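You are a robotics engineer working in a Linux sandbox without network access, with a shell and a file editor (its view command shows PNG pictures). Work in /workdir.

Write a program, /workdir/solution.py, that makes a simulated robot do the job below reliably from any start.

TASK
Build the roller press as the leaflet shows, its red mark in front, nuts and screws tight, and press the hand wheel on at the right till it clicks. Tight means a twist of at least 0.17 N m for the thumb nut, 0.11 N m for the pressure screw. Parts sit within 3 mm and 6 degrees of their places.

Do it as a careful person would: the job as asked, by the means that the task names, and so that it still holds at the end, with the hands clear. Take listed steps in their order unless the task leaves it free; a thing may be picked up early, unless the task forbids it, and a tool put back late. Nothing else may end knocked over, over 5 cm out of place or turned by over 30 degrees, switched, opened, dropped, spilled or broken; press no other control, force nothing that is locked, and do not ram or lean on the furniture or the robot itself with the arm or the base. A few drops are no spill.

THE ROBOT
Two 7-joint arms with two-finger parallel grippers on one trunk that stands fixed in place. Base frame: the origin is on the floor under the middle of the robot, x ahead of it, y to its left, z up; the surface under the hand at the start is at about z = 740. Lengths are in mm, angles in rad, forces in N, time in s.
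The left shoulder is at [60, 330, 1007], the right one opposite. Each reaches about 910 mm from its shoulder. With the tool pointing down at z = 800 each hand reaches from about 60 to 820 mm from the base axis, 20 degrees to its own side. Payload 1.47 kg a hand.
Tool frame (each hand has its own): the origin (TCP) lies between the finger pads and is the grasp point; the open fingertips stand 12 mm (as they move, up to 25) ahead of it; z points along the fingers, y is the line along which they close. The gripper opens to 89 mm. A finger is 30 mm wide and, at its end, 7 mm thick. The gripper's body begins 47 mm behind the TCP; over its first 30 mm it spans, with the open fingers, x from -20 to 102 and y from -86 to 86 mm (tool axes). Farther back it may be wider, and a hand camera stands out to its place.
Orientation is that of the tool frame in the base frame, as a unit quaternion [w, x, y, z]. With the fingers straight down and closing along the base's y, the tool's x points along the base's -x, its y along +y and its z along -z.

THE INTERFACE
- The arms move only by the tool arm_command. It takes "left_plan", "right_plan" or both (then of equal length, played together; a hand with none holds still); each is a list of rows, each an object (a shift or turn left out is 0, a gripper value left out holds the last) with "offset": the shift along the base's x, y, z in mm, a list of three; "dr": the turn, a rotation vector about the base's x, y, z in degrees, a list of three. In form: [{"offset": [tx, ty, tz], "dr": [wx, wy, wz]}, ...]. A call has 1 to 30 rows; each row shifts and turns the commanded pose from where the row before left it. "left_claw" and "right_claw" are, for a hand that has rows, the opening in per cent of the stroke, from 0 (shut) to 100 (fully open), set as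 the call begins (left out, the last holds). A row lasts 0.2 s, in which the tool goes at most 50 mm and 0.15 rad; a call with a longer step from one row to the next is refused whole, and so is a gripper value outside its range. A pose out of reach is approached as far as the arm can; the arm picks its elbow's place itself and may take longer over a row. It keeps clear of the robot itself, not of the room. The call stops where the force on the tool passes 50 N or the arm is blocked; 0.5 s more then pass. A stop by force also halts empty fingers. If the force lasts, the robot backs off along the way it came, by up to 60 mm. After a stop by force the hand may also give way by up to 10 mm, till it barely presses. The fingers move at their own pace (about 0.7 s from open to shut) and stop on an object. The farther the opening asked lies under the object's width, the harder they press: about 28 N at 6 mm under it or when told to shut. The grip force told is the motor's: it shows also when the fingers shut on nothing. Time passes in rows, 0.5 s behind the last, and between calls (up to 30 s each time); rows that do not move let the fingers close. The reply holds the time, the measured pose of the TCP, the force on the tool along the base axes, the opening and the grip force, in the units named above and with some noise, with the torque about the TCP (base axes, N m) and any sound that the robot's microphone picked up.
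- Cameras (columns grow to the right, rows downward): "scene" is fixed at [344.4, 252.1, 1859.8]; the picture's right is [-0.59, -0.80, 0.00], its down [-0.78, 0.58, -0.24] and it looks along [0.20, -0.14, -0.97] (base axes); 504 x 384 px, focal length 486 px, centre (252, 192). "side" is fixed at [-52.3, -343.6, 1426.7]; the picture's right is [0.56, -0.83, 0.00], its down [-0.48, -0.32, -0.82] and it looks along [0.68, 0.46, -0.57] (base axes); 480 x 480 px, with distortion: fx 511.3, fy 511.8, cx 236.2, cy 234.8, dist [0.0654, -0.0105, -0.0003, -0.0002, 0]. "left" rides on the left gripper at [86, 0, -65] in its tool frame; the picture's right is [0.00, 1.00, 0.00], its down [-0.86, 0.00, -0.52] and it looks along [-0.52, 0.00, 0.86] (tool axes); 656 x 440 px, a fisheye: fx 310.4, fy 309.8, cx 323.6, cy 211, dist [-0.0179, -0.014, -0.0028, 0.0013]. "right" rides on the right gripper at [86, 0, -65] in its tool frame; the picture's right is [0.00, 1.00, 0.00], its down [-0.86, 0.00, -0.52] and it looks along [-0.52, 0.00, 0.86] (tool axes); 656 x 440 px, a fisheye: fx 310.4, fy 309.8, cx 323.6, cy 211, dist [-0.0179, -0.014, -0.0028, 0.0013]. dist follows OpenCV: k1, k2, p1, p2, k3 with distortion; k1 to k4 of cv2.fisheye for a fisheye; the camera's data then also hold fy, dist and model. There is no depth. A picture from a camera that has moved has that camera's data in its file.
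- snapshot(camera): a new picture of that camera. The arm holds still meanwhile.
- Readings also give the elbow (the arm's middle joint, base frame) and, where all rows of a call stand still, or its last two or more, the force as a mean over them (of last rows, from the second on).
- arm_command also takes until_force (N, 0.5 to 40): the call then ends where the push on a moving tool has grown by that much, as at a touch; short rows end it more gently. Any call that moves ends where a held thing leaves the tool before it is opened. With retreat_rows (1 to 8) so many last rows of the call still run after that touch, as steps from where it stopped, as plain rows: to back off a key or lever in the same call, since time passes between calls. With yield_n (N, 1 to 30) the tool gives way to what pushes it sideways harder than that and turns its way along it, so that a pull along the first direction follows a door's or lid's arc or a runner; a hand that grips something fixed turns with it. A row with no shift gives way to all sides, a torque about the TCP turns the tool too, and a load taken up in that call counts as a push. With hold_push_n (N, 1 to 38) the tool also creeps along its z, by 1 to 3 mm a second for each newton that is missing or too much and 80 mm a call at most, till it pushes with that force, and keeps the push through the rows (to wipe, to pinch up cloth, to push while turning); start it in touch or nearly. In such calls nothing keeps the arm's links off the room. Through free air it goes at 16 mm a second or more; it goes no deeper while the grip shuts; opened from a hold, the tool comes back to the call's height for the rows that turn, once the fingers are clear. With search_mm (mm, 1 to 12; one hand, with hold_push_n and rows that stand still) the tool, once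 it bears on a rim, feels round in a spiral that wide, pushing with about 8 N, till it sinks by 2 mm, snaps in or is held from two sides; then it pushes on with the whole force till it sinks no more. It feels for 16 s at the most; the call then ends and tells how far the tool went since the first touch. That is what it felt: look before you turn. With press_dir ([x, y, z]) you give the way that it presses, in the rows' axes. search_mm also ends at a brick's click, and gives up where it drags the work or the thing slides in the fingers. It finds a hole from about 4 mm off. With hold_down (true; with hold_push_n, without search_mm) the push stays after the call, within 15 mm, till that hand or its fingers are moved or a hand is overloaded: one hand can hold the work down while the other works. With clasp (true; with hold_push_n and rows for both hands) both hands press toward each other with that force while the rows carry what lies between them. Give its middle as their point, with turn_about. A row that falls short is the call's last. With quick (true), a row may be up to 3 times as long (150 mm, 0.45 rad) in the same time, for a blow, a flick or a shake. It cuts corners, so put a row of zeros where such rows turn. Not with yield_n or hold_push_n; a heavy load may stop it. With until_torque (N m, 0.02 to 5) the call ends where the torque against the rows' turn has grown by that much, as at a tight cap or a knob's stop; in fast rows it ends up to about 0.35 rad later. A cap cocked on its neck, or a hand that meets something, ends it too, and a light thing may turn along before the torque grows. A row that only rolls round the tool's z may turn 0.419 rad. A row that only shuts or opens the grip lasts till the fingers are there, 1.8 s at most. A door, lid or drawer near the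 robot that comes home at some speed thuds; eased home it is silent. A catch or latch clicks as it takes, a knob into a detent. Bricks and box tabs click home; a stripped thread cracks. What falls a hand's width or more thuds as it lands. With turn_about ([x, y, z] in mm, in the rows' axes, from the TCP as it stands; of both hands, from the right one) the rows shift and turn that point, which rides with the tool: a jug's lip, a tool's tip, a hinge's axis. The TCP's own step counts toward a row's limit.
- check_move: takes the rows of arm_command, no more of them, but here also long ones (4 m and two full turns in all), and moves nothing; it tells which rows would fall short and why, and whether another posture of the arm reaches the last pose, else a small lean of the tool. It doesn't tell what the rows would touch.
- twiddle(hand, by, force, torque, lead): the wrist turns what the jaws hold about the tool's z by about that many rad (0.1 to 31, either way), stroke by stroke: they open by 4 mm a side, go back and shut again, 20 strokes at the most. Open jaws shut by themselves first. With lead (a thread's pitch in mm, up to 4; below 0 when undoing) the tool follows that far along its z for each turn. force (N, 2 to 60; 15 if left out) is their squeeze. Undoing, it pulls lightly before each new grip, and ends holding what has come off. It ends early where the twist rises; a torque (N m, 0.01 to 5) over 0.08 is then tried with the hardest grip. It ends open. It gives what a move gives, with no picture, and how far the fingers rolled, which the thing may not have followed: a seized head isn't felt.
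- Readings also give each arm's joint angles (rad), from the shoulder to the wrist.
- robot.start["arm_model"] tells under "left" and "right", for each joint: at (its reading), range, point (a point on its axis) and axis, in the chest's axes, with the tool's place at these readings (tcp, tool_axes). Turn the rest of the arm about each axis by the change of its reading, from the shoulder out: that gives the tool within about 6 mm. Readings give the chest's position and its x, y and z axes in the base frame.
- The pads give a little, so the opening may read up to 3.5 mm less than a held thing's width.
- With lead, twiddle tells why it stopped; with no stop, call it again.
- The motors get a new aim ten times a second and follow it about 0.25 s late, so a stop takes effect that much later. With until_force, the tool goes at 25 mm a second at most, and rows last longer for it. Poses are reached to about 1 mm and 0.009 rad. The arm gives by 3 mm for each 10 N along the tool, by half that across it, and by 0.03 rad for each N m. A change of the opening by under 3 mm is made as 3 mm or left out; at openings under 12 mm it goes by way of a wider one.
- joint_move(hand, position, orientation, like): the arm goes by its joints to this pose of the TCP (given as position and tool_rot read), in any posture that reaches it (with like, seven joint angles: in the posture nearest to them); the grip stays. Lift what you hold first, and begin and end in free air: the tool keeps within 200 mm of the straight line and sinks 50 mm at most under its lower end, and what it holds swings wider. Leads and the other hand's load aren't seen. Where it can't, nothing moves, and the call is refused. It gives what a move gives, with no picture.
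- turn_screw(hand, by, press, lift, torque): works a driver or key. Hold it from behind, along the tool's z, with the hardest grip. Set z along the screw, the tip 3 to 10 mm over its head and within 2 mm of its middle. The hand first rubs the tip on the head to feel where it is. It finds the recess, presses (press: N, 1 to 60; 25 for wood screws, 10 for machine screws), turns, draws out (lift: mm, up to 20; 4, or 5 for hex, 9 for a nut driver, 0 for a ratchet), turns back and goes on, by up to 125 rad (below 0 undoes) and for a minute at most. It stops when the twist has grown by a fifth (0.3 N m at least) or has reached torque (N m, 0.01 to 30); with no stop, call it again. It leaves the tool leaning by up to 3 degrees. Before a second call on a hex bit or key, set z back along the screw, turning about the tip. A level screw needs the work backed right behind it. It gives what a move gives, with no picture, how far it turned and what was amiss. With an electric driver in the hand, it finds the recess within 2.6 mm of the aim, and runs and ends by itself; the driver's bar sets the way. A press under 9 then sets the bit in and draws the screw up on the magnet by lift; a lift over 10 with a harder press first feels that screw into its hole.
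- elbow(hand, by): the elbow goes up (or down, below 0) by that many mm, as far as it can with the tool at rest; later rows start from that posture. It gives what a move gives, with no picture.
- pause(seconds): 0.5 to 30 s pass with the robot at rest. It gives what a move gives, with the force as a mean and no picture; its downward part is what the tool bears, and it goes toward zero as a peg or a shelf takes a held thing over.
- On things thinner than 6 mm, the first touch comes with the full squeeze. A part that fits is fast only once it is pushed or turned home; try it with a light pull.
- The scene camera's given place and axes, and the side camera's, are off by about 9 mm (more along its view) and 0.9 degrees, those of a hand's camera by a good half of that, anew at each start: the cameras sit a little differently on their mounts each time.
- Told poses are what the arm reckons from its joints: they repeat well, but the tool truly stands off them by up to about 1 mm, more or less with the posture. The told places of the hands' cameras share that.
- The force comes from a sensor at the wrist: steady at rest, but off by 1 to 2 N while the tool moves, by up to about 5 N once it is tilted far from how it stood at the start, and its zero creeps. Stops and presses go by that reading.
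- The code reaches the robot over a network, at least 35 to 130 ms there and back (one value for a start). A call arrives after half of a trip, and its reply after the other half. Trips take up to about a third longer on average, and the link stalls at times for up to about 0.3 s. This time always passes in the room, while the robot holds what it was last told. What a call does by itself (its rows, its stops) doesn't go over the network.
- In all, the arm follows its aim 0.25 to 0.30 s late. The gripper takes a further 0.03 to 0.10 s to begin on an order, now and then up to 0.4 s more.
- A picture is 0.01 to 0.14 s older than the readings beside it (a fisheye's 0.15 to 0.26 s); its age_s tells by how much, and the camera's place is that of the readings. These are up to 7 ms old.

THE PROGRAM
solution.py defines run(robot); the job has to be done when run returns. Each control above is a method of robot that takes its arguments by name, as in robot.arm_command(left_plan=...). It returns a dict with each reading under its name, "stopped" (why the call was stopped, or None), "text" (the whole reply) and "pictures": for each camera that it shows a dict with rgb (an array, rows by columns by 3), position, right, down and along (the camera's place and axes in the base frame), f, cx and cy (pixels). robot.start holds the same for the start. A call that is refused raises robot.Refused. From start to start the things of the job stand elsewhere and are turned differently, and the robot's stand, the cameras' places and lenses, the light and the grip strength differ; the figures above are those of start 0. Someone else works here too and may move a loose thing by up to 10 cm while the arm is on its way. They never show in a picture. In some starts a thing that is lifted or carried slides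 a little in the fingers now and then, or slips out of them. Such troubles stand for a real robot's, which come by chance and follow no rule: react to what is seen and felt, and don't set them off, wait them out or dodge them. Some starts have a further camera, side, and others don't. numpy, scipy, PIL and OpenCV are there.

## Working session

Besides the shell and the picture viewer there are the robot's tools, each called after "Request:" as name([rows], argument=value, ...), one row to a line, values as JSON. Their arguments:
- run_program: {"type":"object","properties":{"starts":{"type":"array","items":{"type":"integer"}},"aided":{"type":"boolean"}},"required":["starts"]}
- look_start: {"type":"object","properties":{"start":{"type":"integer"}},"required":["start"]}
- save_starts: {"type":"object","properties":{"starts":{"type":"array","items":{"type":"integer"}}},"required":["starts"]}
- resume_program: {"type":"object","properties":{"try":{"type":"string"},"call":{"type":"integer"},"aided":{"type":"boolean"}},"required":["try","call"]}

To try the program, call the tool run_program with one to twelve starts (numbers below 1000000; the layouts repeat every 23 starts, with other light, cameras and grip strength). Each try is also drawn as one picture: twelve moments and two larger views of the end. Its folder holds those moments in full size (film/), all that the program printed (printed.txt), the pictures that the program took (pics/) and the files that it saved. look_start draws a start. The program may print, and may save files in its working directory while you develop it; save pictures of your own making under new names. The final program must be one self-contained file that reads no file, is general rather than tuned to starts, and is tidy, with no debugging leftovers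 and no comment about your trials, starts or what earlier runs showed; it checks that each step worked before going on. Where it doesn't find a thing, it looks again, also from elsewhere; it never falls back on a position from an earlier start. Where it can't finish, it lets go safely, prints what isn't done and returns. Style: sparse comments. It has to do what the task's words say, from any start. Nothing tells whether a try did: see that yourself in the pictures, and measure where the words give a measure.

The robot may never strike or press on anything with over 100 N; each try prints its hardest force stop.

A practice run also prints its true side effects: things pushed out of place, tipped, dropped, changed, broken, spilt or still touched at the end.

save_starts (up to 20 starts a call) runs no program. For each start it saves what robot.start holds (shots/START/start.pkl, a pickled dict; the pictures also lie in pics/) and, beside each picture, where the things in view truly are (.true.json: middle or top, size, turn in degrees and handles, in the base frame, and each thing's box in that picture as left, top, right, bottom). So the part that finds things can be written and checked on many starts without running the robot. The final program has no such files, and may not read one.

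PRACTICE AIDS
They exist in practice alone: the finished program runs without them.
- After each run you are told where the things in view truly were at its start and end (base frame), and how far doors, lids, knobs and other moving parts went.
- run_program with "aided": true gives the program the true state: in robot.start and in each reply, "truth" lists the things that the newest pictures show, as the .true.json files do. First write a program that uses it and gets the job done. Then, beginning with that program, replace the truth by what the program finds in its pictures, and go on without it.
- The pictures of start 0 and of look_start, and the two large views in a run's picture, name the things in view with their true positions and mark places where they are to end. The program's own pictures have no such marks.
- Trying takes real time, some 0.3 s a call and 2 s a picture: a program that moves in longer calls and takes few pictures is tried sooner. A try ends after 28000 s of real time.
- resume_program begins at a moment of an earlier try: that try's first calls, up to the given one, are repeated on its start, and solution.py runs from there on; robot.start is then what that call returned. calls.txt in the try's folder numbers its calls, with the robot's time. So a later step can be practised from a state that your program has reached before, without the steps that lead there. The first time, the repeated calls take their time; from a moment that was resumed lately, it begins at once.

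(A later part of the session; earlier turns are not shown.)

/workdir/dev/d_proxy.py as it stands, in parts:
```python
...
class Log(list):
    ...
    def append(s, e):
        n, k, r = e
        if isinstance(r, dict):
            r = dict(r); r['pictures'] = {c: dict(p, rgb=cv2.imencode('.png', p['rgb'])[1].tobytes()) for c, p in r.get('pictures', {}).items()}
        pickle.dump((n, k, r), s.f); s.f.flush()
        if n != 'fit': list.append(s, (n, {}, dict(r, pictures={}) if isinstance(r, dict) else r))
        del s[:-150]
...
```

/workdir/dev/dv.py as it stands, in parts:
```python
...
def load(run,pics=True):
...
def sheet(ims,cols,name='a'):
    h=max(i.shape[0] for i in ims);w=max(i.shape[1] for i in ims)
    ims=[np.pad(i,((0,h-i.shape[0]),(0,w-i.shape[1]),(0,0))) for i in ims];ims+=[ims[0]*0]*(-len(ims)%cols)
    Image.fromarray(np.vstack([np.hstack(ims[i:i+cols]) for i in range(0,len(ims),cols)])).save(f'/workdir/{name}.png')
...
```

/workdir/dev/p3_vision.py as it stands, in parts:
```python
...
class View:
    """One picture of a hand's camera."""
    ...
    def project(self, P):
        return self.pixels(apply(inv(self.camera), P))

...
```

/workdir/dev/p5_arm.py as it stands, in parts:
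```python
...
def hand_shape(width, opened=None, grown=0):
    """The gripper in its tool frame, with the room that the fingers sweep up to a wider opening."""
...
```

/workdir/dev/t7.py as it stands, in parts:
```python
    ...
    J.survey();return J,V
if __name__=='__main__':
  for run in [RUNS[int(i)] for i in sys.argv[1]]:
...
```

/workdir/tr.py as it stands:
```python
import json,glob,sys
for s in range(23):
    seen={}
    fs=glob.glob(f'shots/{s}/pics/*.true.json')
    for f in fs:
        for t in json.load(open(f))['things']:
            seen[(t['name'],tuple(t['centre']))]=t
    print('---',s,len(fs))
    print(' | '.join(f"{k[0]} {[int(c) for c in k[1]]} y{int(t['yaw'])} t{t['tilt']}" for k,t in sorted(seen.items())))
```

```bash
cd /workdir/dev; cat p4_kin.py p7_plan.py; for f in build.py d_proxy.py d_run.py s1.py tr.py ov.py dv.py; do echo "#### $f"; cat $f; done
```

```text
# ---------------------------------------------------------------- the arms

DOWN = np.diag([-1.0, 1.0, -1.0, 1.0])


def skew(a):
    return np.array([[0, -a[2], a[1]], [a[2], 0, -a[0]], [-a[1], a[0], 0]])


class Kinematics:
    """One arm's chain, to tell which tool poses it reaches with its elbow up."""

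    def __init__(self, model, chest):
        self.at, self.limits = np.array(model["at"]), np.array(model["range"])
        self.points, self.axes = apply(chest, model["point"]), unit(model["axis"]) @ chest[:3, :3].T
        self.tool = chest @ pose(model["tcp"], Rotation.from_matrix(np.array(model["tool_axes"]).T).as_matrix())
        self.skews = [(skew(a), skew(a) @ skew(a)) for a in self.axes]
        self.shoulder = self.points[0]
        self.ahead = unit(self.forward(np.array([0, 0.3, 0, 1.8, 0, 1.2, 0]))[0][:2, 3] - self.shoulder[:2])

    def forward(self, q):
        R, t = np.eye(3), np.zeros(3)
        points, axes = np.zeros((7, 3)), np.zeros((7, 3))
        for i, (a, (K, K2)) in enumerate(zip(q - self.at, self.skews)):
            points[i], axes[i] = R @ self.points[i] + t, R @ self.axes[i]
            R = R @ (np.eye(3) + np.sin(a) * K + (1 - np.cos(a)) * K2)
            t = points[i] - R @ self.points[i]
        T = pose(t, R) @ self.tool
        return T, np.r_[np.cross(axes, T[:3, 3] - points).T, 200 * axes.T], axes

    def solve(self, T):
        """Joint angles for a pose, or None. The last joint may come out beyond its range: see room()."""
        wrist = T[:3, 3] - 247 * T[:3, 2] - self.shoulder
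        if np.linalg.norm(wrist) > 730:
            return None
        heading = np.arctan2(wrist[1], wrist[0]) - np.arctan2(self.ahead[1], self.ahead[0])
        q = np.array([heading * self.axes[0, 2], 0.3, 0, 1.8, 0, 1.2, 0])
        now, _, axes = self.forward(q)
        q[6] = rotvec(T, now) @ axes[6]
        for _ in range(25):
            now, J, _ = self.forward(q)
            miss = np.r_[T[:3, 3] - now[:3, 3], 200 * rotvec(T, now)]
            if np.linalg.norm(miss) < 0.5:
                q[6] = np.radians(wrap(np.degrees(q[6])))
                return q if np.all((q[:6] > self.limits[:6, 0] + 0.1) & (q[:6] < self.limits[:6, 1] - 0.1)) else None
            J = np.delete(J, 2, 1)
            step = np.linalg.solve(J.T @ J + 20 * np.eye(6), J.T @ miss)
            q += np.insert(step * min(1, 0.5 / abs(step).max()), 2, 0)
        return None

    def room(self, q):
        """How far (rad) a posture is from the stretched elbow and from the ends of the last joint."""
        return -1.0 if q is None else min(q[3] - 0.62, self.limits[6, 1] - abs(q[6]))




# ---------------------------------------------------------------- choosing grasps

class Fixture:
    """Something that stays where it is and must not be touched."""

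    def __init__(self, solid, T):
        self.shape, self.pose, self.centre = Shape([solid], step=100), T, apply(T, solid.ends.mean((0, 1)))


def surroundings(frame, half, views, parts):
    """The board, the table, the leaflet's room behind the board, and boxes round whatever lies beside it."""
    (a, b), low = half, TABLE - BOARD
    solids = [box((-a, a), (-b, b), (-40, 0)), box((-a - 60, 600), (-900, 900), (-40, low)),
              Prism([(a + 45, low), (a + 400, low), (a + 400, 300), (a + 215, 300)], 1, -900, 900)]
    maps = np.array([from_above(v, np.where(v.covered(parts)[..., None], np.nan, v.tint - v.arm.table), TABLE) for v in views])
    bare = np.all(abs(maps) < [0.14, 0.25, 0.8], -1).any(0)
    beside = within(frame, (a - 5, b + 200)) & ~within(frame, half, 12)
    labels, count = ndimage.label(ndimage.binary_opening(beside & ~bare & np.isfinite(maps[..., 0]).any(0), iterations=3))
    for label in range(1, count + 1):
        x, y = ((GRID[labels == label] - frame[:2, 3]) @ frame[:2, :2]).T
        solids.append(box((x.min() - 6, x.max() + 6), (y.min() - 6, y.max() + 6), (low, 90)))
    return [Fixture(solid, frame) for solid in solids]


def clearance(shape, T, obstacles):
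    """About the least distance of a shape from the obstacles, up to 30."""
    least, middle = 30.0, apply(T, shape.centre)
    for o in obstacles:
        if dist(middle, o.centre) < shape.radius + o.shape.radius + least:
            across = inv(o.pose) @ T
            for points, other in ((apply(across, shape.skin), o.shape), (apply(inv(across), o.shape.skin), shape)):
                near = np.all((points > other.lo - least) & (points < other.hi + least), 1)
                if near.any():
                    least = min(least, other.depth(points[near]).min())
    return least


def likenesses(kind, T):
    """All poses in which a part looks as it does at T."""
    if kind.round_axis is None:
        return [T @ twin for twin in kind.twins]
    own, axis = np.eye(3)[kind.round_axis], T[:3, kind.round_axis]
    level = unit(np.cross(axis, Z)) if abs(axis[2]) < 0.9 else X
    spin = np.degrees(np.arctan2(np.cross(T[:3, 0], level) @ axis, T[:3, 0] @ level))
    return [T @ turn(own, spin + a) @ twin for twin in kind.twins for a in range(0, 360, 15 if abs(axis[2]) < 0.9 else 30)]


def nearest_likeness(kind, T, to):
    """The pose that looks like T and is least turned from the other."""
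    best = min((T @ twin for twin in kind.twins),
               key=lambda L: np.linalg.norm(rotvec(L, to)) if kind.round_axis is None else
               angle(L[:3, kind.round_axis], to[:3, kind.round_axis]))
    if kind.round_axis is None:
        return best
    a, b = to[:3, kind.round_axis], best[:3, kind.round_axis]
    return pose(best[:3, 3], turn(np.cross(a, b), angle(a, b)) @ to)


@functools.lru_cache(None)
def grips(kind):
    """For each direction of the tool on the part: the width, and its poses there with their costs, the best first."""
    families, tried = [], []
    pad = np.stack(np.meshgrid(np.arange(-14.0, 15, 2), 0.0, np.arange(-35.0, 0, 2)), -1).reshape(-1, 3)
    for middle, closing, width in kind.pinches:
        tip, hand, found = finger_reach(width), hand_shape(round(min(width + 8, 89))), []
        for y, degrees in itertools.product((closing, -closing), range(0, 360, 15)):
            z = apply(turn(closing, degrees), -Z)
            R, poses = np.array([np.cross(y, z), y, z]).T, []
            alike = [L @ pose(middle, R) for L in likenesses(kind, SAME)]
            if any(np.allclose(L, T, atol=0.01) for L in alike for T in tried):
                continue
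            tried.append(pose(middle, R))
            for bite, slide in itertools.product((13, 10, 7, 4, 1, -2, -5), (0, -6, 6, -11, 11)):
                G = pose(middle + R @ [slide, 0, bite - tip], R)
                touching = [apply(G, pad + [0, side * (width / 2 - 0.8), tip]) for side in (-1, 1)]
                touching = min((P[kind.shape.depth(P) < 0] for P in touching), key=len)
                if len(touching) >= 14 and clearance(hand, G, [Part(kind, SAME)]) > 1.5:
                    poses.append((len(touching), abs((touching.mean(0) - middle) @ R[:, 0]), abs(slide), G))
            found.append(poses)
        most = max(p[0] for poses in found for p in poses)
        families += [(width, sorted(((2 * (1 - n / most) + 0.08 * off + 0.02 * slide, G) for n, off, slide, G in poses),
                                    key=lambda p: p[0])) for poses in found if poses]
    return families


@dataclasses.dataclass
class Goal:
    """Where a part is to go: it comes in along way from entry mm off, and may be let fall for the last drop mm."""
    pose: np.ndarray
    entry: float = 0.0
    drop: float = 0.0
    way: np.ndarray = dataclasses.field(default_factory=lambda: -Z)
    lean: float = 50.0


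@dataclasses.dataclass
class Plan:
    cost: float
    arm: Arm
    take: np.ndarray
    leave: np.ndarray
    width: float
    opening: float
    drop: float


def tipping(part, goal):
    """By how many degrees a part has to be tipped to stand as at its goal."""
    return angle(nearest_up(part, goal.pose), Z)


def reach_cost(arm, T, by):
    room = min(arm.kinematics.room(arm.kinematics.solve(P)) for P in (T, moved(T, by)))
    return 4 * max(0.35 - room, 0) if room > 0.08 else np.inf


def plan_move(part, goal, arms, obstacles, limit, shunned=()):
    """The best way to take a part and bring it to its goal with one hand, or None. shunned: grasps that have failed."""
    kind, others = part.kind, [o for o in obstacles if o is not part]
    bottom = apply(part.pose, part.shape.corners)[:, 2].min()
    under = [Fixture(box((-60, 60), (-60, 60), (-30, 0)), shift(*part.centre[:2], bottom))] * (kind is BRIDGE)

    def taking(T, width):
        for extra in (14, 7):
            hand = hand_shape(round(width), round(min(width + extra, 89)))
            gap = clearance(hand, T, others + under)
            if gap > 0.7 and clearance(hand, moved(T, 25 * Z), others) > 0.7:
                failures = sum(dist(S[:3, 3], T[:3, 3]) < 5 and angle(S[:3, 2], T[:3, 2]) < 20 for S in shunned)
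                return 0.3 * max(3 - gap, 0) + 0.5 * (extra < 10) + 2 * failures, min(width + extra, 89)
        return np.inf, 0

    def leaving(T, width):
        hand = hand_shape(round(width), round(min(width + 7, 89)))
        for drop in np.arange(0, goal.drop + 1, 2):
            gap = clearance(hand, moved(T, -drop * goal.way), others)
            if gap > 1 and all(clearance(hand, moved(T, -d * goal.way), others) > 1 for d in (drop + 20, drop + 45)):
                return 0.3 * max(3 - gap, 0) + 0.1 * drop, drop
        return np.inf, 0

    class End:
        """One end of the move for one direction of the tool on the part."""

        def __init__(self, T, G, most, scale, by, judge):
            leans = [(angle((L @ G)[:3, 2], -Z), L) for L in likenesses(kind, T)]
            self.ways = sorted((((a / scale) ** 2, L) for a, L in leans if a < most), key=lambda w: w[0])
            self.least = self.ways[0][0] if self.ways else np.inf
            self.reach = functools.lru_cache(None)(lambda arm, i: reach_cost(arm, self.ways[i][1] @ G, by))
            self.judge = judge

        def best(self, arm, G, width, limit):
            found = np.inf, None, 0
            for i, (lean, L) in enumerate(self.ways):
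                if lean < limit and lean + self.reach(arm, i) < limit:
                    cost, detail = self.judge(L @ G, width)
                    if lean + self.reach(arm, i) + cost < limit:
                        found = lean + self.reach(arm, i) + cost, L @ G, detail
                        limit = found[0] - 0.15
            return found

    options = [(End(part.pose, poses[0][1], 62, 30, 55 * Z, taking),
                End(goal.pose, poses[0][1], goal.lean, 24, -goal.way * (goal.entry + 12), leaving), width, poses)
               for width, poses in grips(kind)]
    best = None
    for start, end, width, poses in sorted(options, key=lambda o: o[0].least + o[1].least):
        for (cost, G), arm in itertools.product(poses, arms):
            first, take, opening = start.best(arm, G, width, limit - cost - end.least)
            second, leave, drop = end.best(arm, G, width, limit - cost - first)
            if cost + first + second < limit:
                best = Plan(cost + first + second, arm, inv(part.pose) @ take, leave, width, opening, drop)
                limit = best.cost - 0.1
    return best


def place_cost(T, arms, obstacles):
    """How badly a place suits the base: its studs must be in reach of an upright hand, and the parts clear of it."""
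    def bend(arm, x, y):
        q = arm.kinematics.solve(T @ shift(x, y, 175) @ HALF_TURN @ DOWN)
        return 0 if q is None else q[3]

    least = min(max(bend(arm, x, y) for arm in arms) for x, y in STUDS)
    return 10 * max(0.95 - least, 0) + max(25 - clearance(BASE.shape, T, obstacles), 0) / 8


def strokes(spread=70.0):
    """For each stud and direction, where the base comes as that stud is raised and dragged: x, y and yaw after each 8 mm,
    in its own frame. The base then bears on its far feet, within about spread of a point opposite the stud."""
    ways = np.array([(stud, (np.cos(a), np.sin(a))) for stud in STUDS for a in np.arange(24) * np.pi / 12])
    studs, along = (ways[:, i] @ [1, 1j] for i in (0, 1))
    levers, yaw, states = 2.06 * studs, np.zeros(len(ways)), []
    for length in range(2, 57, 2):
        yaw = yaw + 2 * (along / (levers * np.exp(1j * yaw))).imag * abs(levers) ** 2 / (spread ** 2 + abs(levers) ** 2)
        states.append((studs + length * along - studs * np.exp(1j * yaw), yaw))
    places, yaws = (np.array(s[3::4]).T for s in zip(*states))
    return ways, places, yaws


def next_stroke(base, goal, obstacles, board, half, arms):
    """The stud, direction, length and turn of the first of the strokes that bring the base to its goal,
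    clear of the obstacles, with its feet on the board and the stud in reach."""
    taken = np.zeros((720, 720), np.uint8)
    for part in obstacles:
        for hull in np.split((apply(inv(goal) @ part.pose, part.shape.skin)[:, :2] + 360).astype(np.int32), part.shape.cuts):
            cv2.fillConvexPoly(taken, cv2.convexHull(hull), 1)
            cv2.polylines(taken, [cv2.convexHull(hull)], True, 1, 9 if part.kind is CHEEK else 1)
    free = ndimage.distance_transform_edt(taken.T == 0)
    rim = np.vstack([e[0] for e in rectangle((-95, 95), (-85, 85), 0, 8)] + [BASE.shape.corners[:4]])
    gaps = np.array([np.min([free[x:x + 441:3, y:y + 441:3] for x, y in np.round(apply(turn(Z, a), rim)[:, :2] + 140).astype(int)], 0)
                     for a in range(0, 180, 2)])
    ways, places, yaws = strokes()
    studs = (ways[:, 0] @ [1, 1j])[:, None]
    ends = studs * np.exp(1j * yaws) + places
    shoulders = [apply(inv(goal), arm.kinematics.shoulder)[:2] @ [1, 1j] for arm in arms]
    start, middle = inv(goal) @ base.pose, (inv(goal) @ board)[0, 3]
    at, yaw, cost, first = np.array([start[:2, 3] @ [1, 1j]]), np.radians([yaw_of(start)]), np.zeros(1), None
    best = np.inf, 0
    for _ in range(26):
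        at, heading = at[:, None, None], np.exp(1j * yaw)[:, None, None]
        far = np.min([np.maximum(abs(at + studs * heading - s), abs(at + ends * heading - s)) for s in shoulders], 0) > 685
        at, yaw = at + places * heading, yaw[:, None, None] + yaws
        i, j = (np.clip(np.round((c + 220) / 3), 0, 146).astype(int) for c in (at.real, at.imag))
        gap = gaps[np.round(np.degrees(yaw) / 2).astype(int) % 90, i, j]
        beyond = abs(at.real - middle) + FEET[0][0] * abs(np.cos(yaw)) + FEET[0][1] * abs(np.sin(yaw)) - half[0]
        cost = (cost[:, None, None] + 1 + np.cumsum(0.03 + 4 * np.exp(-gap / 4) + 0.02 * np.maximum(beyond + 6, 0) ** 2 + 99 * far, 2)).ravel()
        at, yaw = at.ravel(), yaw.ravel()
        first = np.arange(yaws.size) if first is None else np.repeat(first, yaws.size)
        askew = abs(wrap(np.degrees(yaw)))
        total = cost + np.maximum(askew - 2, 0) + np.maximum(abs(at) - 12, 0) / 5
        best = min(best, (total.min(), first[total.argmin()]))
        order = np.argsort(cost + askew / 7 + abs(at) / 100)[:30000]
        _, keep = np.unique(np.round(np.c_[at.real / 10, at.imag / 5, np.degrees(yaw) / 4][order]) @ [1, 1e2, 1e4], return_index=True)
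        keep = order[np.sort(keep)[:400]]
        at, yaw, cost, first = at[keep], yaw[keep], cost[keep], first[keep]
        if cost.min() > best[0]:
            break
    way, steps = divmod(best[1], yaws.shape[1])
    return ways[way][0], ways[way][1], 8 * (steps + 1), np.degrees(yaws[way, steps])
#### build.py
import sys,glob,zlib,base64
# build.py script.py [run call]
s=''.join(open(f).read() for f in sorted(glob.glob('/workdir/dev/p[1-9]_*.py')))+open('/workdir/dev/d_proxy.py').read()+open('/workdir/dev/d_run.py').read()+open(sys.argv[1]).read()
st,call='',0
if len(sys.argv)>2:
    call=int(sys.argv[3]);f=f'/workdir/runs/{sys.argv[2]}/state_{call}.pkl';st=base64.b64encode(zlib.compress(open(f,'rb').read())).decode()
open('/workdir/solution.py','w').write(s+f'\nSTATE={st!r}\nCALL={call}\n');compile(s,'s','exec')
#### d_proxy.py


import pickle, time, traceback, base64, zlib
np.set_printoptions(precision=2, suppress=True, linewidth=170)
class Log(list):
    def __init__(s): s.f = open('log.pkl', 'wb')
    def append(s, e):
        n, k, r = e
        if isinstance(r, dict):
            r = dict(r); r['pictures'] = {c: dict(p, rgb=cv2.imencode('.png', p['rgb'])[1].tobytes()) for c, p in r.get('pictures', {}).items()}
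        pickle.dump((n, k, r), s.f); s.f.flush()
        if n != 'fit': list.append(s, (n, {}, dict(r, pictures={}) if isinstance(r, dict) else r))
        del s[:-150]
class Proxy:
    def __init__(s, robot, n=0):
        s.r = robot; s.start = robot.start; s.Refused = robot.Refused; s.log = Log(); s.log.append(('start', {}, robot.start)); s.n = n
    def __getattr__(s, name):
        f = getattr(s.r, name)
        def g(**k):
            k = {a: b for a, b in k.items() if b is not None}
            try: r = f(**k)
            except s.Refused as e:
                s.n += 1; s.log.append((name, k, repr(e))); raise
            s.n += 1; s.log.append((name, k, r)); return r
        return g
    def save(s): s.log.f.close()
#### d_run.py


import io, sys
_KINDS = {k.name: k for k in KINDS + [STAND]}
ALL = [*FRAME, *NUTS, *SCREWS, HAND_WHEEL]
class _P(pickle.Pickler):
    def persistent_id(s, o):
        if isinstance(o, Kind): return ('k', o.name)
        if isinstance(o, Proxy): return ('r', '')
        if isinstance(o, Step): return ('t', ALL.index(o))
        if isinstance(o, Shape):
            for k in _KINDS.values():
                if k.shape is o: return ('s', k.name)
        if isinstance(o, type) and globals().get(o.__name__) is o and o.__module__ == Bench.__module__: return ('c', o.__name__)
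def dump_state(b):
    for a in b.arms: a.kinematics_ = None
    f = io.BytesIO(); _P(f).dump(b); return f.getvalue()
def load_state(data, R):
    class U(pickle.Unpickler):
        def persistent_load(s, p): return ALL[p[1]] if p[0] == 't' else _KINDS[p[1]] if p[0] == 'k' else R if p[0] == 'r' else _KINDS[p[1]].shape if p[0] == 's' else globals()[p[1]]
    return U(io.BytesIO(data)).load()
_fit = fit
FITS = []
def fit(views, parts, spread, others=(), *a, **k):
    before = parts[0].pose; r = _fit(views, parts, spread, others, *a, **k)
    who = sys._getframe(1).f_code.co_name
    if who not in ('hunt', 'settle', 'find_stands', '<lambda>') and PROXY:
        p = parts[0]; axes = k.get('axes', SAME)[:3, :3]
        PROXY[0].log.append(('fit', dict(who=who, kind=p.kind.name, share=r[0], count=r[1], d=np.r_[(p.centre - apply(before, p.shape.centre)) @ axes, np.degrees(rotvec(p.pose, before)) @ axes],
            mount=views[0].arm.mount, tool=views[0].tool, parts=[(q.kind.name, q.pose) for q in {*parts, *others}], at=p.centre), None))
    return r
PROXY = []
def mark(b, name):
    R = PROXY[0]; open('state_%d.pkl' % R.n, 'wb').write(dump_state(b)); R.log.append(('mark', dict(name=name, n=R.n), None))
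def run(robot):
    R = Proxy(robot, CALL); PROXY[:] = [R]; t = time.time()
    try:
        b = load_state(zlib.decompress(base64.b64decode(STATE)), R) if STATE else Job(R)
        script(b, R)
    except Exception:
        print(traceback.format_exc()[-420:])
        try: mark(b, 'error')
        except Exception: pass
    finally:
        R.save(); print('real', round(time.time() - t), 'cpu', round(time.process_time()), 'MB', __import__('resource').getrusage(0).ru_maxrss // 1024)
_print = print
def print(*a, **k):
    _print('@%d' % (PROXY[0].n if PROXY else 0), *a, **k)
#### s1.py
STOP = 99
def script(b, R):
    tasks = b.tasks()
    for i in range(getattr(b, 'done', 0), min(STOP, len(tasks))):
        b.done = i; mark(b, '%d %s' % (i, tasks[i][0])); b.persist(*tasks[i][1:])
    b.done = i + 1; mark(b, 'end'); b.park(); print(b.doubts)
#### tr.py
from dv import *
import re
L=load(sys.argv[1],len(sys.argv)>4);lo=int(sys.argv[2]) if len(sys.argv)>2 else 0;hi=int(sys.argv[3]) if len(sys.argv)>3 else 9999
pics=len(sys.argv)>4;n=None;ims=[];KN={k.name:k for k in KINDS+[STAND]}
marks=[(i,k['n']) for i,(nm,k,r) in enumerate(L) if nm=='mark']
n=marks[0][1]-sum(nm not in('mark','fit','start') for nm,k,r in L[:marks[0][0]]) if marks else 0
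f=lambda a,d=1:' '.join('%.*f'%(d,x) for x in a);last={};seen=None;pn=0
for nm,k,r in L[1:]:
    if nm not in('mark','fit'): n+=1
    if nm=='snapshot': pic=r['pictures'][k['camera']];side=k['camera'];pn=n
    elif isinstance(r,dict): last=r
    if not lo<=n<=hi: continue
    if nm=='mark': print('==',k['name'],'@',k['n'])
    elif nm=='fit':
        if (k['who'],pn)!=seen: print('     %s %s %.2f/%d'%(k['who'],k['kind'],k['share'],k['count']),f(k['d'],2))
        seen=(k['who'],pn)
        if pics:
            class a: mount=k['mount']
            v=View(pic,a,hand_shape(round(last.get(side+'_width',89)),grown=1.5));v.tool=k['tool']
            im=overlay(v,[Part(KN[a],T) for a,T in k['parts']],float(sys.argv[4]))
            z=float(sys.argv[4]);im=np.ascontiguousarray(im[int(60*z):int(420*z),int(124*z):int(524*z)]);cv2.putText(im,str(pn),(4,22),0,.8,(0,255,255),2)
            ims=[x for x in ims if x[0]!=pn]+[(pn,im)]
    elif nm!='snapshot' and not pics:
        h=k.get('hand') or ('left' if 'left_plan' in k else 'right')
        o={a.replace(h+'_',''):(round(b,1) if isinstance(b,float) else b) for a,b in k.items() if a not in('left_plan','right_plan','hand','position','orientation','like','press_dir')}
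        if isinstance(r,str): print(n,nm,o,r);continue
        if nm=='check_move': continue
        extra=[l for l in r['text'].split('\n') if l and not re.match(r'(time_s|left_|right_|chest|left joints|right joints)',l)]
        print(n,h[0],nm[:5] if nm!='arm_command' else len(k.get(h+'_plan')),' '.join('%s=%s'%(a[:7],b) for a,b in o.items()),'|',f(r[h+'_position']),'w%.1f'%r[h+'_width'],'F',f(r[h+'_contact_force'],0),*(['M',f(r[h+'_moment'],2)] if max(map(abs,r[h+'_moment']))>.05 else []),*[re.sub(r'\(.*? hand\): |; the commanded.*|the force on the tool changed by as much as was asked|stopped in ','',e)[:330] for e in extra])
if pics: sheet([x[1] for x in ims],4 if float(sys.argv[4])<1.3 else 3)
#### ov.py
from dv import *
# ov.py RUN zoom cols call... : overlays at the last fit after these snapshots
L=load(sys.argv[1]);z=float(sys.argv[2]);cols=int(sys.argv[3]);want=[int(a) for a in sys.argv[4:]]
KN={k.name:k for k in KINDS+[STAND]};marks=[(i,k['n']) for i,(nm,k,r) in enumerate(L) if nm=='mark']
n=marks[0][1]-sum(nm not in('mark','fit','start') for nm,k,r in L[:marks[0][0]]) if marks else 0
ims={};last={};fits={}
for nm,k,r in L[1:]:
    if nm not in('mark','fit'): n+=1
    if nm=='snapshot':
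        pn=n
        if n in want or n-1 in want and n-1 not in ims: ims[n]=(r['pictures'][k['camera']],last.get(k['camera']+'_width',89))
    elif isinstance(r,dict): last=r
    elif nm=='fit' and pn in want and (k['who'] in('find_press','follow_up') or pn not in fits): fits[pn]=k
out=[]
for n in sorted(ims):
    pic,w=ims[n];k=fits.get(n)
    if k:
        class a: mount=k['mount']
        v=View(pic,a,hand_shape(round(w),grown=1.5));v.tool=k['tool'];im=overlay(v,[Part(KN[a],T) for a,T in k['parts']],z)
    else: im=cv2.resize(pic['rgb'],None,fx=z,fy=z)
    c=[int(x) for x in os.environ.get('CROP','124,524,20,440').split(',')]
    im=np.ascontiguousarray(im[int(c[2]*z):int(c[3]*z),int(c[0]*z):int(c[1]*z)]);cv2.putText(im,str(n),(4,22),0,.8,(0,255,255),2);out.append(im)
sheet(out,cols)
#### dv.py
import pickle,json,os,sys,time,glob
from PIL import Image
def src(*names):
    for f in names: exec(compile(open('/workdir/dev/'+f+'.py').read(),f+'.py','exec'),globals())
src(*sorted(os.path.basename(f)[:-3] for f in glob.glob('/workdir/dev/p[0-9]_*.py')))
np.set_printoptions(precision=2,suppress=True,linewidth=170)
def load(run,pics=True):
    f=open((glob.glob(f'/workdir/runs/{run}/log.pkl')+glob.glob(f'/workdir/runs/{run}*/log.pkl'))[0],'rb');L=[]
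    try:
        while 1: L.append(pickle.load(f))
    except (EOFError,pickle.UnpicklingError): pass
    if isinstance(L[0],list): L=L[0]
    for n,k,r in L:
        if isinstance(r,dict) and pics:
            for p in r['pictures'].values(): p['rgb']=cv2.imdecode(np.frombuffer(p['rgb'],'u1'),1)
    return L
def sheet(ims,cols,name='a'):
    h=max(i.shape[0] for i in ims);w=max(i.shape[1] for i in ims)
    ims=[np.pad(i,((0,h-i.shape[0]),(0,w-i.shape[1]),(0,0))) for i in ims];ims+=[ims[0]*0]*(-len(ims)%cols)
    Image.fromarray(np.vstack([np.hstack(ims[i:i+cols]) for i in range(0,len(ims),cols)])).save(f'/workdir/{name}.png')
def overlay(v,parts,z=1,crop=None,gamma=.75):
    im=cv2.resize(v.rgb,None,fx=z,fy=z,interpolation=cv2.INTER_CUBIC)
    im=(255*(im/255)**gamma).astype('u1')
    for p in parts:
        _,uv,_=v.outline(p.shape,p.pose,[o for o in parts if o is not p])
        for u in uv: cv2.circle(im,tuple(int(16*((c+.5)*z-.5)) for c in u),6 if z<2 else 11,(255,0,255),-1,cv2.LINE_AA,4)
    if crop is not None:
        c=(v.project(np.array(crop[0],float))*z).astype(int);w,h=crop[1:]
        im=cv2.getRectSubPix(im,(w,h),(float(c[0]),float(c[1])))
    return im
class FakeRobot:
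    def __init__(s,L): s.start=L[0][2]
def survey(run):
    L=load(run);R=FakeRobot(L);A={h:Arm(R,h) for h in('left','right')}
    V=[View(r['pictures'][k['camera']],A[k['camera']],hand_shape(89,grown=1.5)) for n,k,r in L if n=='snapshot'][:8]
    return A,V
NAMES={'press base':BASE,'side cheek':CHEEK,'brass bearing':BEARING,'thin runner':RUNNER,'bed roller':ROLLER,'drive roller':DRIVE,'sliding bed':BED,'red bridge':BRIDGE,'thumb nut':NUT}
def truth(s):
    seen={}
    for f in glob.glob(f'/workdir/shots/{s%23}/pics/*.true.json'):
        for t in json.load(open(f))['things']: seen[(t['name'],tuple(t['centre']))]=t
    out=[]
    for t in seen.values():
        k=NAMES[t['name']];T=flat(*t['centre'],t['yaw']+(180 if k.round_axis==1 else 90))
        if k is BEARING and t['tilt']>90: T=T@turn(X,180)
        out.append(Part(k,T@shift(*-k.shape.centre)))
    return out
RUNS=['009_start9','009_start12','009_start13','010_start5','010_start6','010_start19','010_start0','010_start8']
```

```bash
cd /workdir/dev; export OMP_NUM_THREADS=1; python tr.py 037_start10 440 520 | cut -c1-220
```

```text
440 l 16  | 400.0 479.6 1019.6 w33.7 F -1 1 -0 M -0.14 -0.07 0.01
441 r 29 claw=40.1 | 585.3 10.5 809.9 w35.6 F 0 0 0 M -0.06 -0.01 0.03
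     follow_up thumb nut 0.93/85 1.17 -1.31 -0.03 0.00 -0.00 -0.75
443 r 1  | 587.5 9.4 795.3 w35.6 F 0 0 0 M -0.06 -0.02 0.02
444 r 5 until_f=8 | 585.8 26.6 777.2 w35.6 F 0 0 0
445 r 1 claw=15.3 | 585.8 26.5 777.3 w22.0 F 0 0 0
446 r 4  | 585.8 26.1 802.4 w22.0 F 0 0 -0 M -0.06 0.00 0.04
447 r 30  | 581.4 74.3 937.3 w22.0 F -0 -0 0
448 r 7  | 580.5 80.3 911.8 w22.0 F 0 -0 0
     find_held thumb nut 0.76/54 -0.19 0.12 -0.04 0.11 0.08 0.11
     find_press base 0.61/1216 -0.55 -0.65 0.12 -0.11 -0.01 -0.04
450 r 2  | 580.6 80.2 911.8 w22.0 F 0 -0 0
     find_held thumb nut 0.82/54 -0.07 0.09 0.00 0.08 0.01 0.08
     find_press base 0.62/1216 0.08 0.00 0.04 0.00 -0.00 0.01
452 r 1  | 580.9 80.3 902.6 w22.0 F 0 0 1
453 r 1  | 580.9 79.9 903.1 w22.0 F 0 -0 -0
454 r 1  | 582.0 81.3 903.5 w22.0 F 0 -0 0
455 r 1  | 581.2 80.3 903.5 w22.0 F 0 -0 -0
456 r 2  | 581.2 80.2 903.5 w22.0 F 0 -0 -0
457 r 6 until_f=4 | 581.3 81.1 899.5 w22.0 F 0 1 2 M 0.08 -0.01 0.08
458 r 4 until_f=5 | 581.3 81.2 899.5 w22.0 F 0 1 1 M 0.08 -0.05 0.06 row 4 
459 r 2  | 581.3 79.8 906.1 w22.0 F 0 -0 0
     find_held thumb nut 0.76/54 0.15 0.07 0.06 0.06 -0.08 0.06
     find_press base 0.61/1208 0.24 0.09 0.09 0.01 0.01 0.02
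461 r 1  | 581.6 81.2 903.1 w22.0 F 0 -0 0
462 r 2  | 581.6 81.2 903.3 w22.0 F 0 -0 -0
463 r 6 until_f=4 | 581.4 81.0 899.7 w22.0 F -0 -1 2
464 r 4 until_f=5 | 581.4 81.1 899.7 w22.0 F 0 -1 1 row 4 
465 r 2  | 581.2 80.9 905.8 w22.0 F 0 -0 -1
     find_held thumb nut 0.85/54 0.08 0.06 0.05 0.05 -0.07 0.05
     find_press base 0.60/1212 -0.30 -0.15 -0.48 -0.01 -0.00 0.01
467 r 1  | 581.8 81.3 903.0 w22.0 F 0 -0 0
468 r 1  | 581.7 81.0 902.8 w22.0 F 0 -0 0 M 0.06 0.01 0.05
469 r 1  | 580.7 80.6 902.9 w22.0 F 0 -0 0
470 r 1  | 581.7 81.0 902.8 w22.0 F 0 -0 0
471 r 2  | 581.6 81.1 902.7 w22.0 F 0 -0 0
472 r 6 until_f=4 | 581.5 81.0 899.6 w22.0 F 0 -0 1 row 6 
473 r 3 until_f=4 | 581.5 81.0 899.6 w22.0 F -1 -2 4
474 r 3  | 581.5 81.0 899.6 w22.0 F -2 -2 7
475 r 1  | 581.5 81.0 899.6 w22.0 F -1 -1 4
476 r 1  | 581.4 80.9 899.6 w22.0 F 2 1 2 M 0.07 -0.05 0.08
477 r 3 until_f=4 | 581.4 80.9 899.6 w22.0 F 1 -0 1 M 0.04 0.01 0.06 row 3 
478 r 3  | 581.5 80.9 899.6 w22.0 F 2 1 2 M 0.06 -0.09 0.09
479 r 3 until_f=4 | 581.5 80.9 899.6 w22.0 F 1 0 6 M 0.02 -0.02 0.08
480 r 3  | 581.5 80.9 899.6 w22.0 F 0 0 7 M 0.01 -0.03 0.07
481 r 1  | 581.5 80.9 899.6 w22.0 F 2 1 4 M 0.06 -0.06 0.07
482 r 1  | 581.5 80.9 899.6 w22.0 F 2 1 4 M 0.02 -0.05 0.09
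483 r 1  | 581.5 80.8 899.6 w22.0 F 1 2 6
484 r 1  | 581.5 80.8 899.6 w22.0 F 1 2 6
485 r 1  | 581.4 80.8 899.6 w22.0 F 2 3 5 M -0.02 -0.04 0.06
486 r 3 until_f=4 | 581.4 80.8 899.6 w22.0 F 0 2 8 M -0.01 -0.02 0.07
487 r 3  | 581.4 80.8 899.6 w22.0 F -0 2 10 M -0.03 -0.02 0.06
488 r 1  | 581.4 80.7 899.6 w22.0 F 1 3 7 M 0.02 -0.07 0.08
489 r 1  | 581.4 80.8 899.6 w22.0 F 1 1 7 M 0.03 -0.04 0.08
490 r 3 until_f=4 | 581.4 80.8 899.5 w22.0 F -1 0 10 M -0.02 -0.02 0.07
491 r 3  | 581.4 80.8 899.5 w22.0 F -2 -0 13
492 r 1  | 581.4 80.8 899.5 w22.0 F -0 1 8 M 0.01 -0.07 0.05
493 r 1  | 581.4 80.8 899.5 w22.0 F 0 1 8 M -0.01 -0.06 0.07
494 r 3 until_f=4 | 581.5 80.7 899.5 w22.0 F 3 2 0 M 0.11 -0.07 0.05 row 3 
495 r 3  | 581.5 80.7 899.5 w22.0 F 3 3 3 M 0.07 -0.04 0.05
496 r 1  | 581.5 80.7 899.6 w22.0 F 4 4 -1 M 0.14 -0.08 0.09
497 r 1  | 581.5 80.7 899.6 w22.0 F 4 3 -1 M 0.07 -0.01 0.11
498 r 3 until_f=4 | 581.5 80.7 899.6 w22.0 F 3 2 2 M 0.06 -0.01 0.09
499 r 4 until_f=5 | 581.4 80.7 899.5 w22.0 F 1 2 1 row 4 
500 r 2  | 580.7 79.2 905.5 w22.0 F 0 -0 0
501 r 4  | 581.0 79.6 906.0 w22.0 F 0 -0 -0
502 r 30  | 586.8 25.5 942.8 w22.0 F 1 0 0 M -0.08 0.03 0.07
503 r 8  | 586.3 25.8 806.7 w22.0 F 0 -0 0
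     find_held thumb nut 0.86/54 -0.10 0.06 0.01 0.06 0.04 0.06
505 r 2  | 586.1 25.7 793.9 w22.0 F 0 -0 0
506 r 1  | 586.1 25.7 794.0 w22.0 F 0 0 0 M -0.07 -0.01 0.03
507 r 1  | 584.9 26.5 792.9 w22.0 F 0 -0 0 M -0.06 0.00 0.03
508 r 1  | 586.0 26.6 793.6 w22.0 F 0 0 0 M -0.08 0.00 0.04
509 r 9 until_f=4 | 586.2 25.9 778.4 w22.0 F 0 -0 1 M -0.06 0.00 0.02 row 9 
510 r 3 until_f=4 | 585.8 25.7 778.4 w22.0 F 0 -0 1 M -0.08 0.01 0.03 row 3 
511 r 1 claw=32.7 | 585.8 25.7 778.4 w28.8 F 0 -0 0
512 r 4  | 587.1 5.5 797.4 w28.8 F 0 -0 0
513 l 4  | 400.1 479.5 1019.5 w33.7 F -1 1 0 M -0.13 -0.13 0.01
514 r 28  | 399.4 -481.5 1019.4 w28.8 F 0 -0 0
515 l 30 claw=100.0 | 599.1 90.0 924.8 w88.4 F -1 0 1 M -0.07 -0.20 0.02
516 l 4 claw=100.0 | 605.6 77.0 920.7 w88.4 F -1 0 0 M -0.06 -0.11 0.02
518 l 24 claw=100.0 | 571.7 99.6 922.6 w88.4 F -1 0 -0 M -0.08 -0.10 0.02
520 l 24 claw=100.0 | 568.0 59.6 922.3 w88.4 F -1 1 0 M -0.14 -0.08 -0.01
```

```bash
cd /workdir/dev; export OMP_NUM_THREADS=1; python tr.py 037_start3 340 430 | cut -c1-220
```

```text
340 r 2 until_f=8 yield_n=3 | 605.9 17.8 884.4 w18.0 F 1 -0 0 M 0.04 0.11 0.00
341 r 4 until_f=5 | 606.2 18.0 881.8 w18.0 F 0 -1 1 row 4 
342 r 3 until_f=5 | 606.2 18.2 881.8 w18.0 F 0 -1 1 row 3 
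343 r 1 claw=28.2 | 606.2 18.2 881.8 w24.4 F 0 -0 0
344 r 4  | 606.1 17.6 909.2 w24.4 F 0 -0 0
     find_press base 0.63/1632 0.14 -0.09 0.14 -0.05 0.00 -0.02
     inspect bridge 0.91/165 -0.20 0.42 0.50 -0.04 -0.30 0.02
== 15 fit a thumb nut @ 345
346 r 30  | 398.2 -479.1 1018.8 w24.4 F 0 -0 1 M -0.01 0.06 -0.02
347 r 2  | 398.3 -479.1 1018.8 w24.4 F 0 -0 1 M 0.00 0.08 -0.01
348 l 30 claw=40.1 | 491.8 -45.7 842.9 w36.8 F -0 0 0
349 l 3 claw=40.1 | 492.4 -45.7 812.8 w36.8 F 0 -0 1
     follow_up thumb nut 0.68/119 -0.11 1.15 -0.01 -0.00 0.00 -0.00
351 l 1  | 491.8 -44.6 798.3 w36.8 F 0 -0 0
352 l 5 until_f=8 | 491.3 -44.2 773.1 w36.8 F 0 -0 0
353 l 1 claw=15.3 | 491.9 -44.7 772.9 w22.0 F 0 -0 0
354 l 4  | 491.5 -44.3 797.2 w22.0 F 0 -0 0
355 l 30  | 491.9 -44.1 917.9 w12.8 F 0 0 1 M -0.01 0.07 0.00 heard: thud row 6 the held thing left the tool
356 l 4  | 491.8 -44.1 917.5 w12.8 F 0 0 0
357 r 4  | 398.2 -479.1 1018.8 w24.4 F 0 -0 -0 M 0.05 0.08 -0.01
358 l 7 claw=100.0 | 515.9 -35.1 924.0 w88.7 F 0 0 0
360 l 24 claw=100.0 | 470.7 -26.0 923.5 w88.7 F 0 -0 1
362 l 24 claw=100.0 | 485.7 -70.0 923.7 w88.7 F -0 -0 0
     find_press base 0.61/5942 -0.65 -0.31 0.03 -0.14 -0.03 -0.06
     update hand wheel 0.68/589 -0.53 -0.52 0.01 0.00 -0.00 -0.75
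364 l 30 claw=40.1 | 491.2 -205.5 812.3 w36.0 F -0 -0 0
365 l 1 claw=40.1 | 491.3 -205.3 812.5 w36.0 F -0 0 0
     follow_up thumb nut 0.77/119 -0.10 1.71 -0.01 0.00 0.00 -0.00
367 l 1  | 490.6 -203.5 798.0 w36.0 F 0 0 1
368 l 5 until_f=8 | 490.3 -203.5 772.8 w36.0 F 0 0 0
369 l 1 claw=15.3 | 490.4 -203.6 773.0 w21.5 F 0 0 0 M -0.01 0.07 0.01
370 l 4  | 490.5 -203.1 797.6 w21.5 F 0 -0 -0
371 l 22  | 634.5 143.7 910.4 w21.5 F 0 -0 0 M 0.01 0.08 0.01
     find_held thumb nut 0.61/72 -0.25 0.04 -0.08 0.08 0.10 -0.00
     find_press base 0.63/1485 0.63 -0.27 -0.43 0.17 0.00 0.22
373 l 2  | 634.6 143.7 909.6 w21.5 F 0 -0 0
     find_held thumb nut 0.65/72 -0.04 0.03 -0.02 0.06 0.02 -0.00
     find_press base 0.62/1481 0.20 -0.01 -0.37 -0.01 -0.01 0.02
375 l 1  | 634.5 142.7 901.2 w21.5 F 0 -0 0
376 l 2  | 634.4 142.9 900.9 w21.5 F 0 -0 0
377 l 6 until_f=4 | 634.7 143.0 895.9 w21.5 F 0 -0 -0 M 0.10 0.02 0.01
378 l 4 until_f=5 | 634.8 143.2 894.6 w21.5 F 0 -0 1 M 0.10 0.05 0.01 row 4 
379 l 4 until_f=5 | 634.8 143.2 894.6 w21.5 F 0 -0 0 M 0.11 0.05 0.01 row 3 
380 l 1 claw=32.1 | 635.3 142.7 894.7 w28.7 F 0 -0 0
381 l 4  | 634.9 142.8 923.1 w28.7 F 0 -0 0
     find_press base 0.62/1475 -0.31 -0.04 0.06 0.01 0.03 -0.05
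     inspect thumb nut 0.76/118 -0.03 0.33 0.18 -0.39 0.09 -0.00
== 16 screw a thumb nut down @ 382
383 l 1  | 635.1 142.8 937.3 w28.7 F 0 -0 0
384 l 22 claw=37.9 | 634.7 143.1 925.7 w33.9 F 0 -0 0 M 0.04 0.06 0.02
     find_press base 0.63/1792 -1.01 -0.16 0.06 0.03 -0.00 -0.26
386 l 2  | 634.6 143.0 910.8 w33.9 F 0 -0 0 M 0.02 0.06 0.01
387 l 1  | 634.2 143.3 911.4 w33.9 F 0 -0 0
388 l 1  | 632.8 142.7 911.5 w33.9 F 0 -0 0 M 0.04 0.08 0.01
389 l 1  | 634.3 143.4 911.3 w33.9 F 0 -0 0
390 l 5 until_f=6 | 634.2 143.3 895.4 w33.9 F 0 -0 0
391 l twidd by=31.0 lead=1 torque=0.2 force=30 | 633.7 142.8 892.2 w32.8 F 1 -0 0 M 0.05 0.10 0.02 fingers rolled: 18.326 strokes: 7
392 l twidd by=30.8 lead=1 torque=0.2 force=30 | 634.1 142.6 890.8 w32.8 F 0 -0 0 fingers rolled: 15.882 strokes: 6
393 l twidd by=22.0 lead=1 torque=0.2 force=30 | 633.6 142.4 890.3 w32.8 F 0 -0 0 M 0.02 0.07 0.03 fingers rolled: 5.777 strokes: 4 stopped: the twist at the wrist rose to the torque asked for
394 l 5  | 633.5 141.9 921.0 w32.8 F 0 -0 0
     find_press base 0.64/1606 0.99 0.18 -0.18 0.00 0.00 0.28
     inspect thumb nut 0.77/118 0.16 0.31 0.21 -0.29 0.10 -0.00
== 17 fit a thumb nut @ 395
396 l 17 claw=40.1 | 490.3 -151.6 813.4 w36.0 F 0 0 1 M 0.00 0.06 0.03
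     follow_up thumb nut 0.70/119 0.91 1.46 0.01 -0.00 0.00 -0.00
398 l 1  | 491.1 -150.5 798.7 w36.0 F 0 -0 1
399 l 6 until_f=8 | 490.7 -150.1 773.1 w36.0 F 0 -0 0
400 l 1 claw=15.3 | 490.7 -150.3 773.3 w21.5 F 0 -1 0 M 0.06 0.02 0.02
401 l 4  | 491.3 -150.7 797.8 w21.5 F 0 -0 0
402 l 30  | 572.4 131.2 917.9 w21.5 F 0 -0 -0 M 0.07 0.06 0.03
403 l 4  | 576.5 142.3 911.4 w21.5 F -0 -0 0
     find_held thumb nut 0.62/72 -0.33 0.04 -0.10 0.05 0.17 -0.00
     find_press base 0.60/1603 -1.00 -0.32 0.97 0.07 -0.06 -0.18
405 l 2  | 576.1 142.3 911.3 w21.5 F 0 -0 0
     find_held thumb nut 0.64/72 -0.07 0.04 -0.03 0.04 0.04 -0.00
     find_press base 0.60/1595 0.16 0.10 0.05 -0.01 0.01 0.05
407 l 1  | 576.9 142.1 903.2 w21.5 F 0 -0 -0 M 0.06 0.03 0.02
408 l 1  | 575.8 142.5 902.0 w21.5 F 0 -0 0 M 0.07 0.06 0.03
409 l 1  | 576.2 143.6 901.9 w21.5 F 1 -0 0 M 0.04 0.09 0.03
410 l 1  | 576.8 141.9 901.9 w21.5 F 0 -0 -0 M 0.06 0.07 0.03
411 l 2  | 576.7 142.1 901.8 w21.5 F 0 -0 -0 M 0.06 0.07 0.03
412 l 6 until_f=4 | 577.0 142.1 898.4 w21.5 F -0 0 2 M 0.02 0.07 0.03
413 l 4 until_f=5 | 576.3 142.2 897.8 w21.5 F 0 -0 0 M 0.05 0.08 0.02 row 4 
414 l 2  | 576.9 142.1 905.6 w21.5 F 0 -0 0
     find_held thumb nut 0.65/72 -0.03 0.03 -0.01 0.03 0.02 -0.00
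     find_press base 0.60/1599 -0.08 0.01 -0.06 0.03 -0.02 -0.03
416 l 1  | 577.4 143.0 902.4 w21.5 F 0 -0 1
417 l 1  | 576.5 142.1 902.9 w21.5 F 0 -0 -0 M 0.04 0.07 0.03
418 l 1  | 576.1 143.8 901.7 w21.5 F 0 -0 -0
419 l 1  | 576.6 142.0 902.9 w21.5 F 0 -0 -0 M 0.01 0.07 0.02
420 l 2  | 576.6 142.1 902.8 w21.5 F 0 -0 -0 M 0.02 0.08 0.03
421 l 6 until_f=4 | 576.4 142.3 898.2 w21.5 F -0 0 2 M 0.05 0.08 0.03
422 l 4 until_f=5 | 576.0 142.5 897.8 w21.5 F 0 -0 0 M 0.07 0.12 0.03 row 4 
423 l 1 claw=32.1 | 576.2 142.4 898.0 w28.7 F 1 -0 0 M 0.06 0.09 0.02
424 l 4  | 576.6 142.0 925.9 w28.7 F 0 -0 0 heard: thud
     find_press base 0.62/1583 -0.08 -0.11 -0.25 -0.01 0.04 0.00
     inspect thumb nut 0.15/118 0.18 -1.91 -0.10 -0.20 0.21 0.00
426 l 30 claw=100.0 | 605.1 149.7 1014.5 w88.4 F 0 -0 0
427 l 1 claw=100.0 | 605.1 149.7 1014.4 w88.4 F 0 -0 0
429 l 24 claw=100.0 | 547.8 170.6 974.0 w88.4 F 0 -0 0 M 0.01 0.07 0.03
```

```bash
cd /workdir/dev; export OMP_NUM_THREADS=1; cat > n1.py <<'E'
from dv import *
# crops round nut in given snapshots
def shots(run):
    L=load(run);marks=[(i,k['n']) for i,(nm,k,r) in enumerate(L) if nm=='mark']
    n=marks[0][1]-sum(nm not in('mark','fit','start') for nm,k,r in L[:marks[0][0]]) if marks else 0
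    out={};last={}
    for nm,k,r in L[1:]:
        if nm not in('mark','fit'): n+=1
        if nm=='snapshot': pn=n;out[n]=dict(pic=r['pictures'][k['camera']],w=last.get(k['camera']+'_width',89),fits=[],truth=r.get('truth'))
        elif isinstance(r,dict): last=r
        elif nm=='fit' and out: out[pn]['fits'].append(k)
    return out
def view(s,k=None):
    k=k or s['fits'][0]
    class a: mount=k['mount']
    v=View(s['pic'],a,hand_shape(round(s['w']),grown=1.5));v.tool=k['tool'];return v
if __name__=='__main__':
    ims=[];S={}
    for a in sys.argv[1:]:
        run,n=a.split(':');S[run]=S.get(run) or shots(run);s=S[run][int(n)]
        k=[f for f in s['fits'] if 'nut' in f['kind']][0];v=view(s,k)
        c=v.project(k['at']);z=5
        im=cv2.resize(cv2.getRectSubPix(v.rgb,(76,76),(float(c[0]),float(c[1]))),None,fx=z,fy=z,interpolation=cv2.INTER_CUBIC)
        im=(255*(im/255)**.7).astype('u1');cv2.putText(im,a[4:],(4,22),0,.7,(0,255,255),2);ims.append(im)
    sheet(ims,4)
E
python n1.py 037_start10:442 037_start10:449 037_start10:504 037_start10:584 037_start10:622 037_start3:350 037_start3:372 037_start3:382 037_start3:404 037_start3:500 037_start3:533 037_start3:589
```

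```text
(no output)
```

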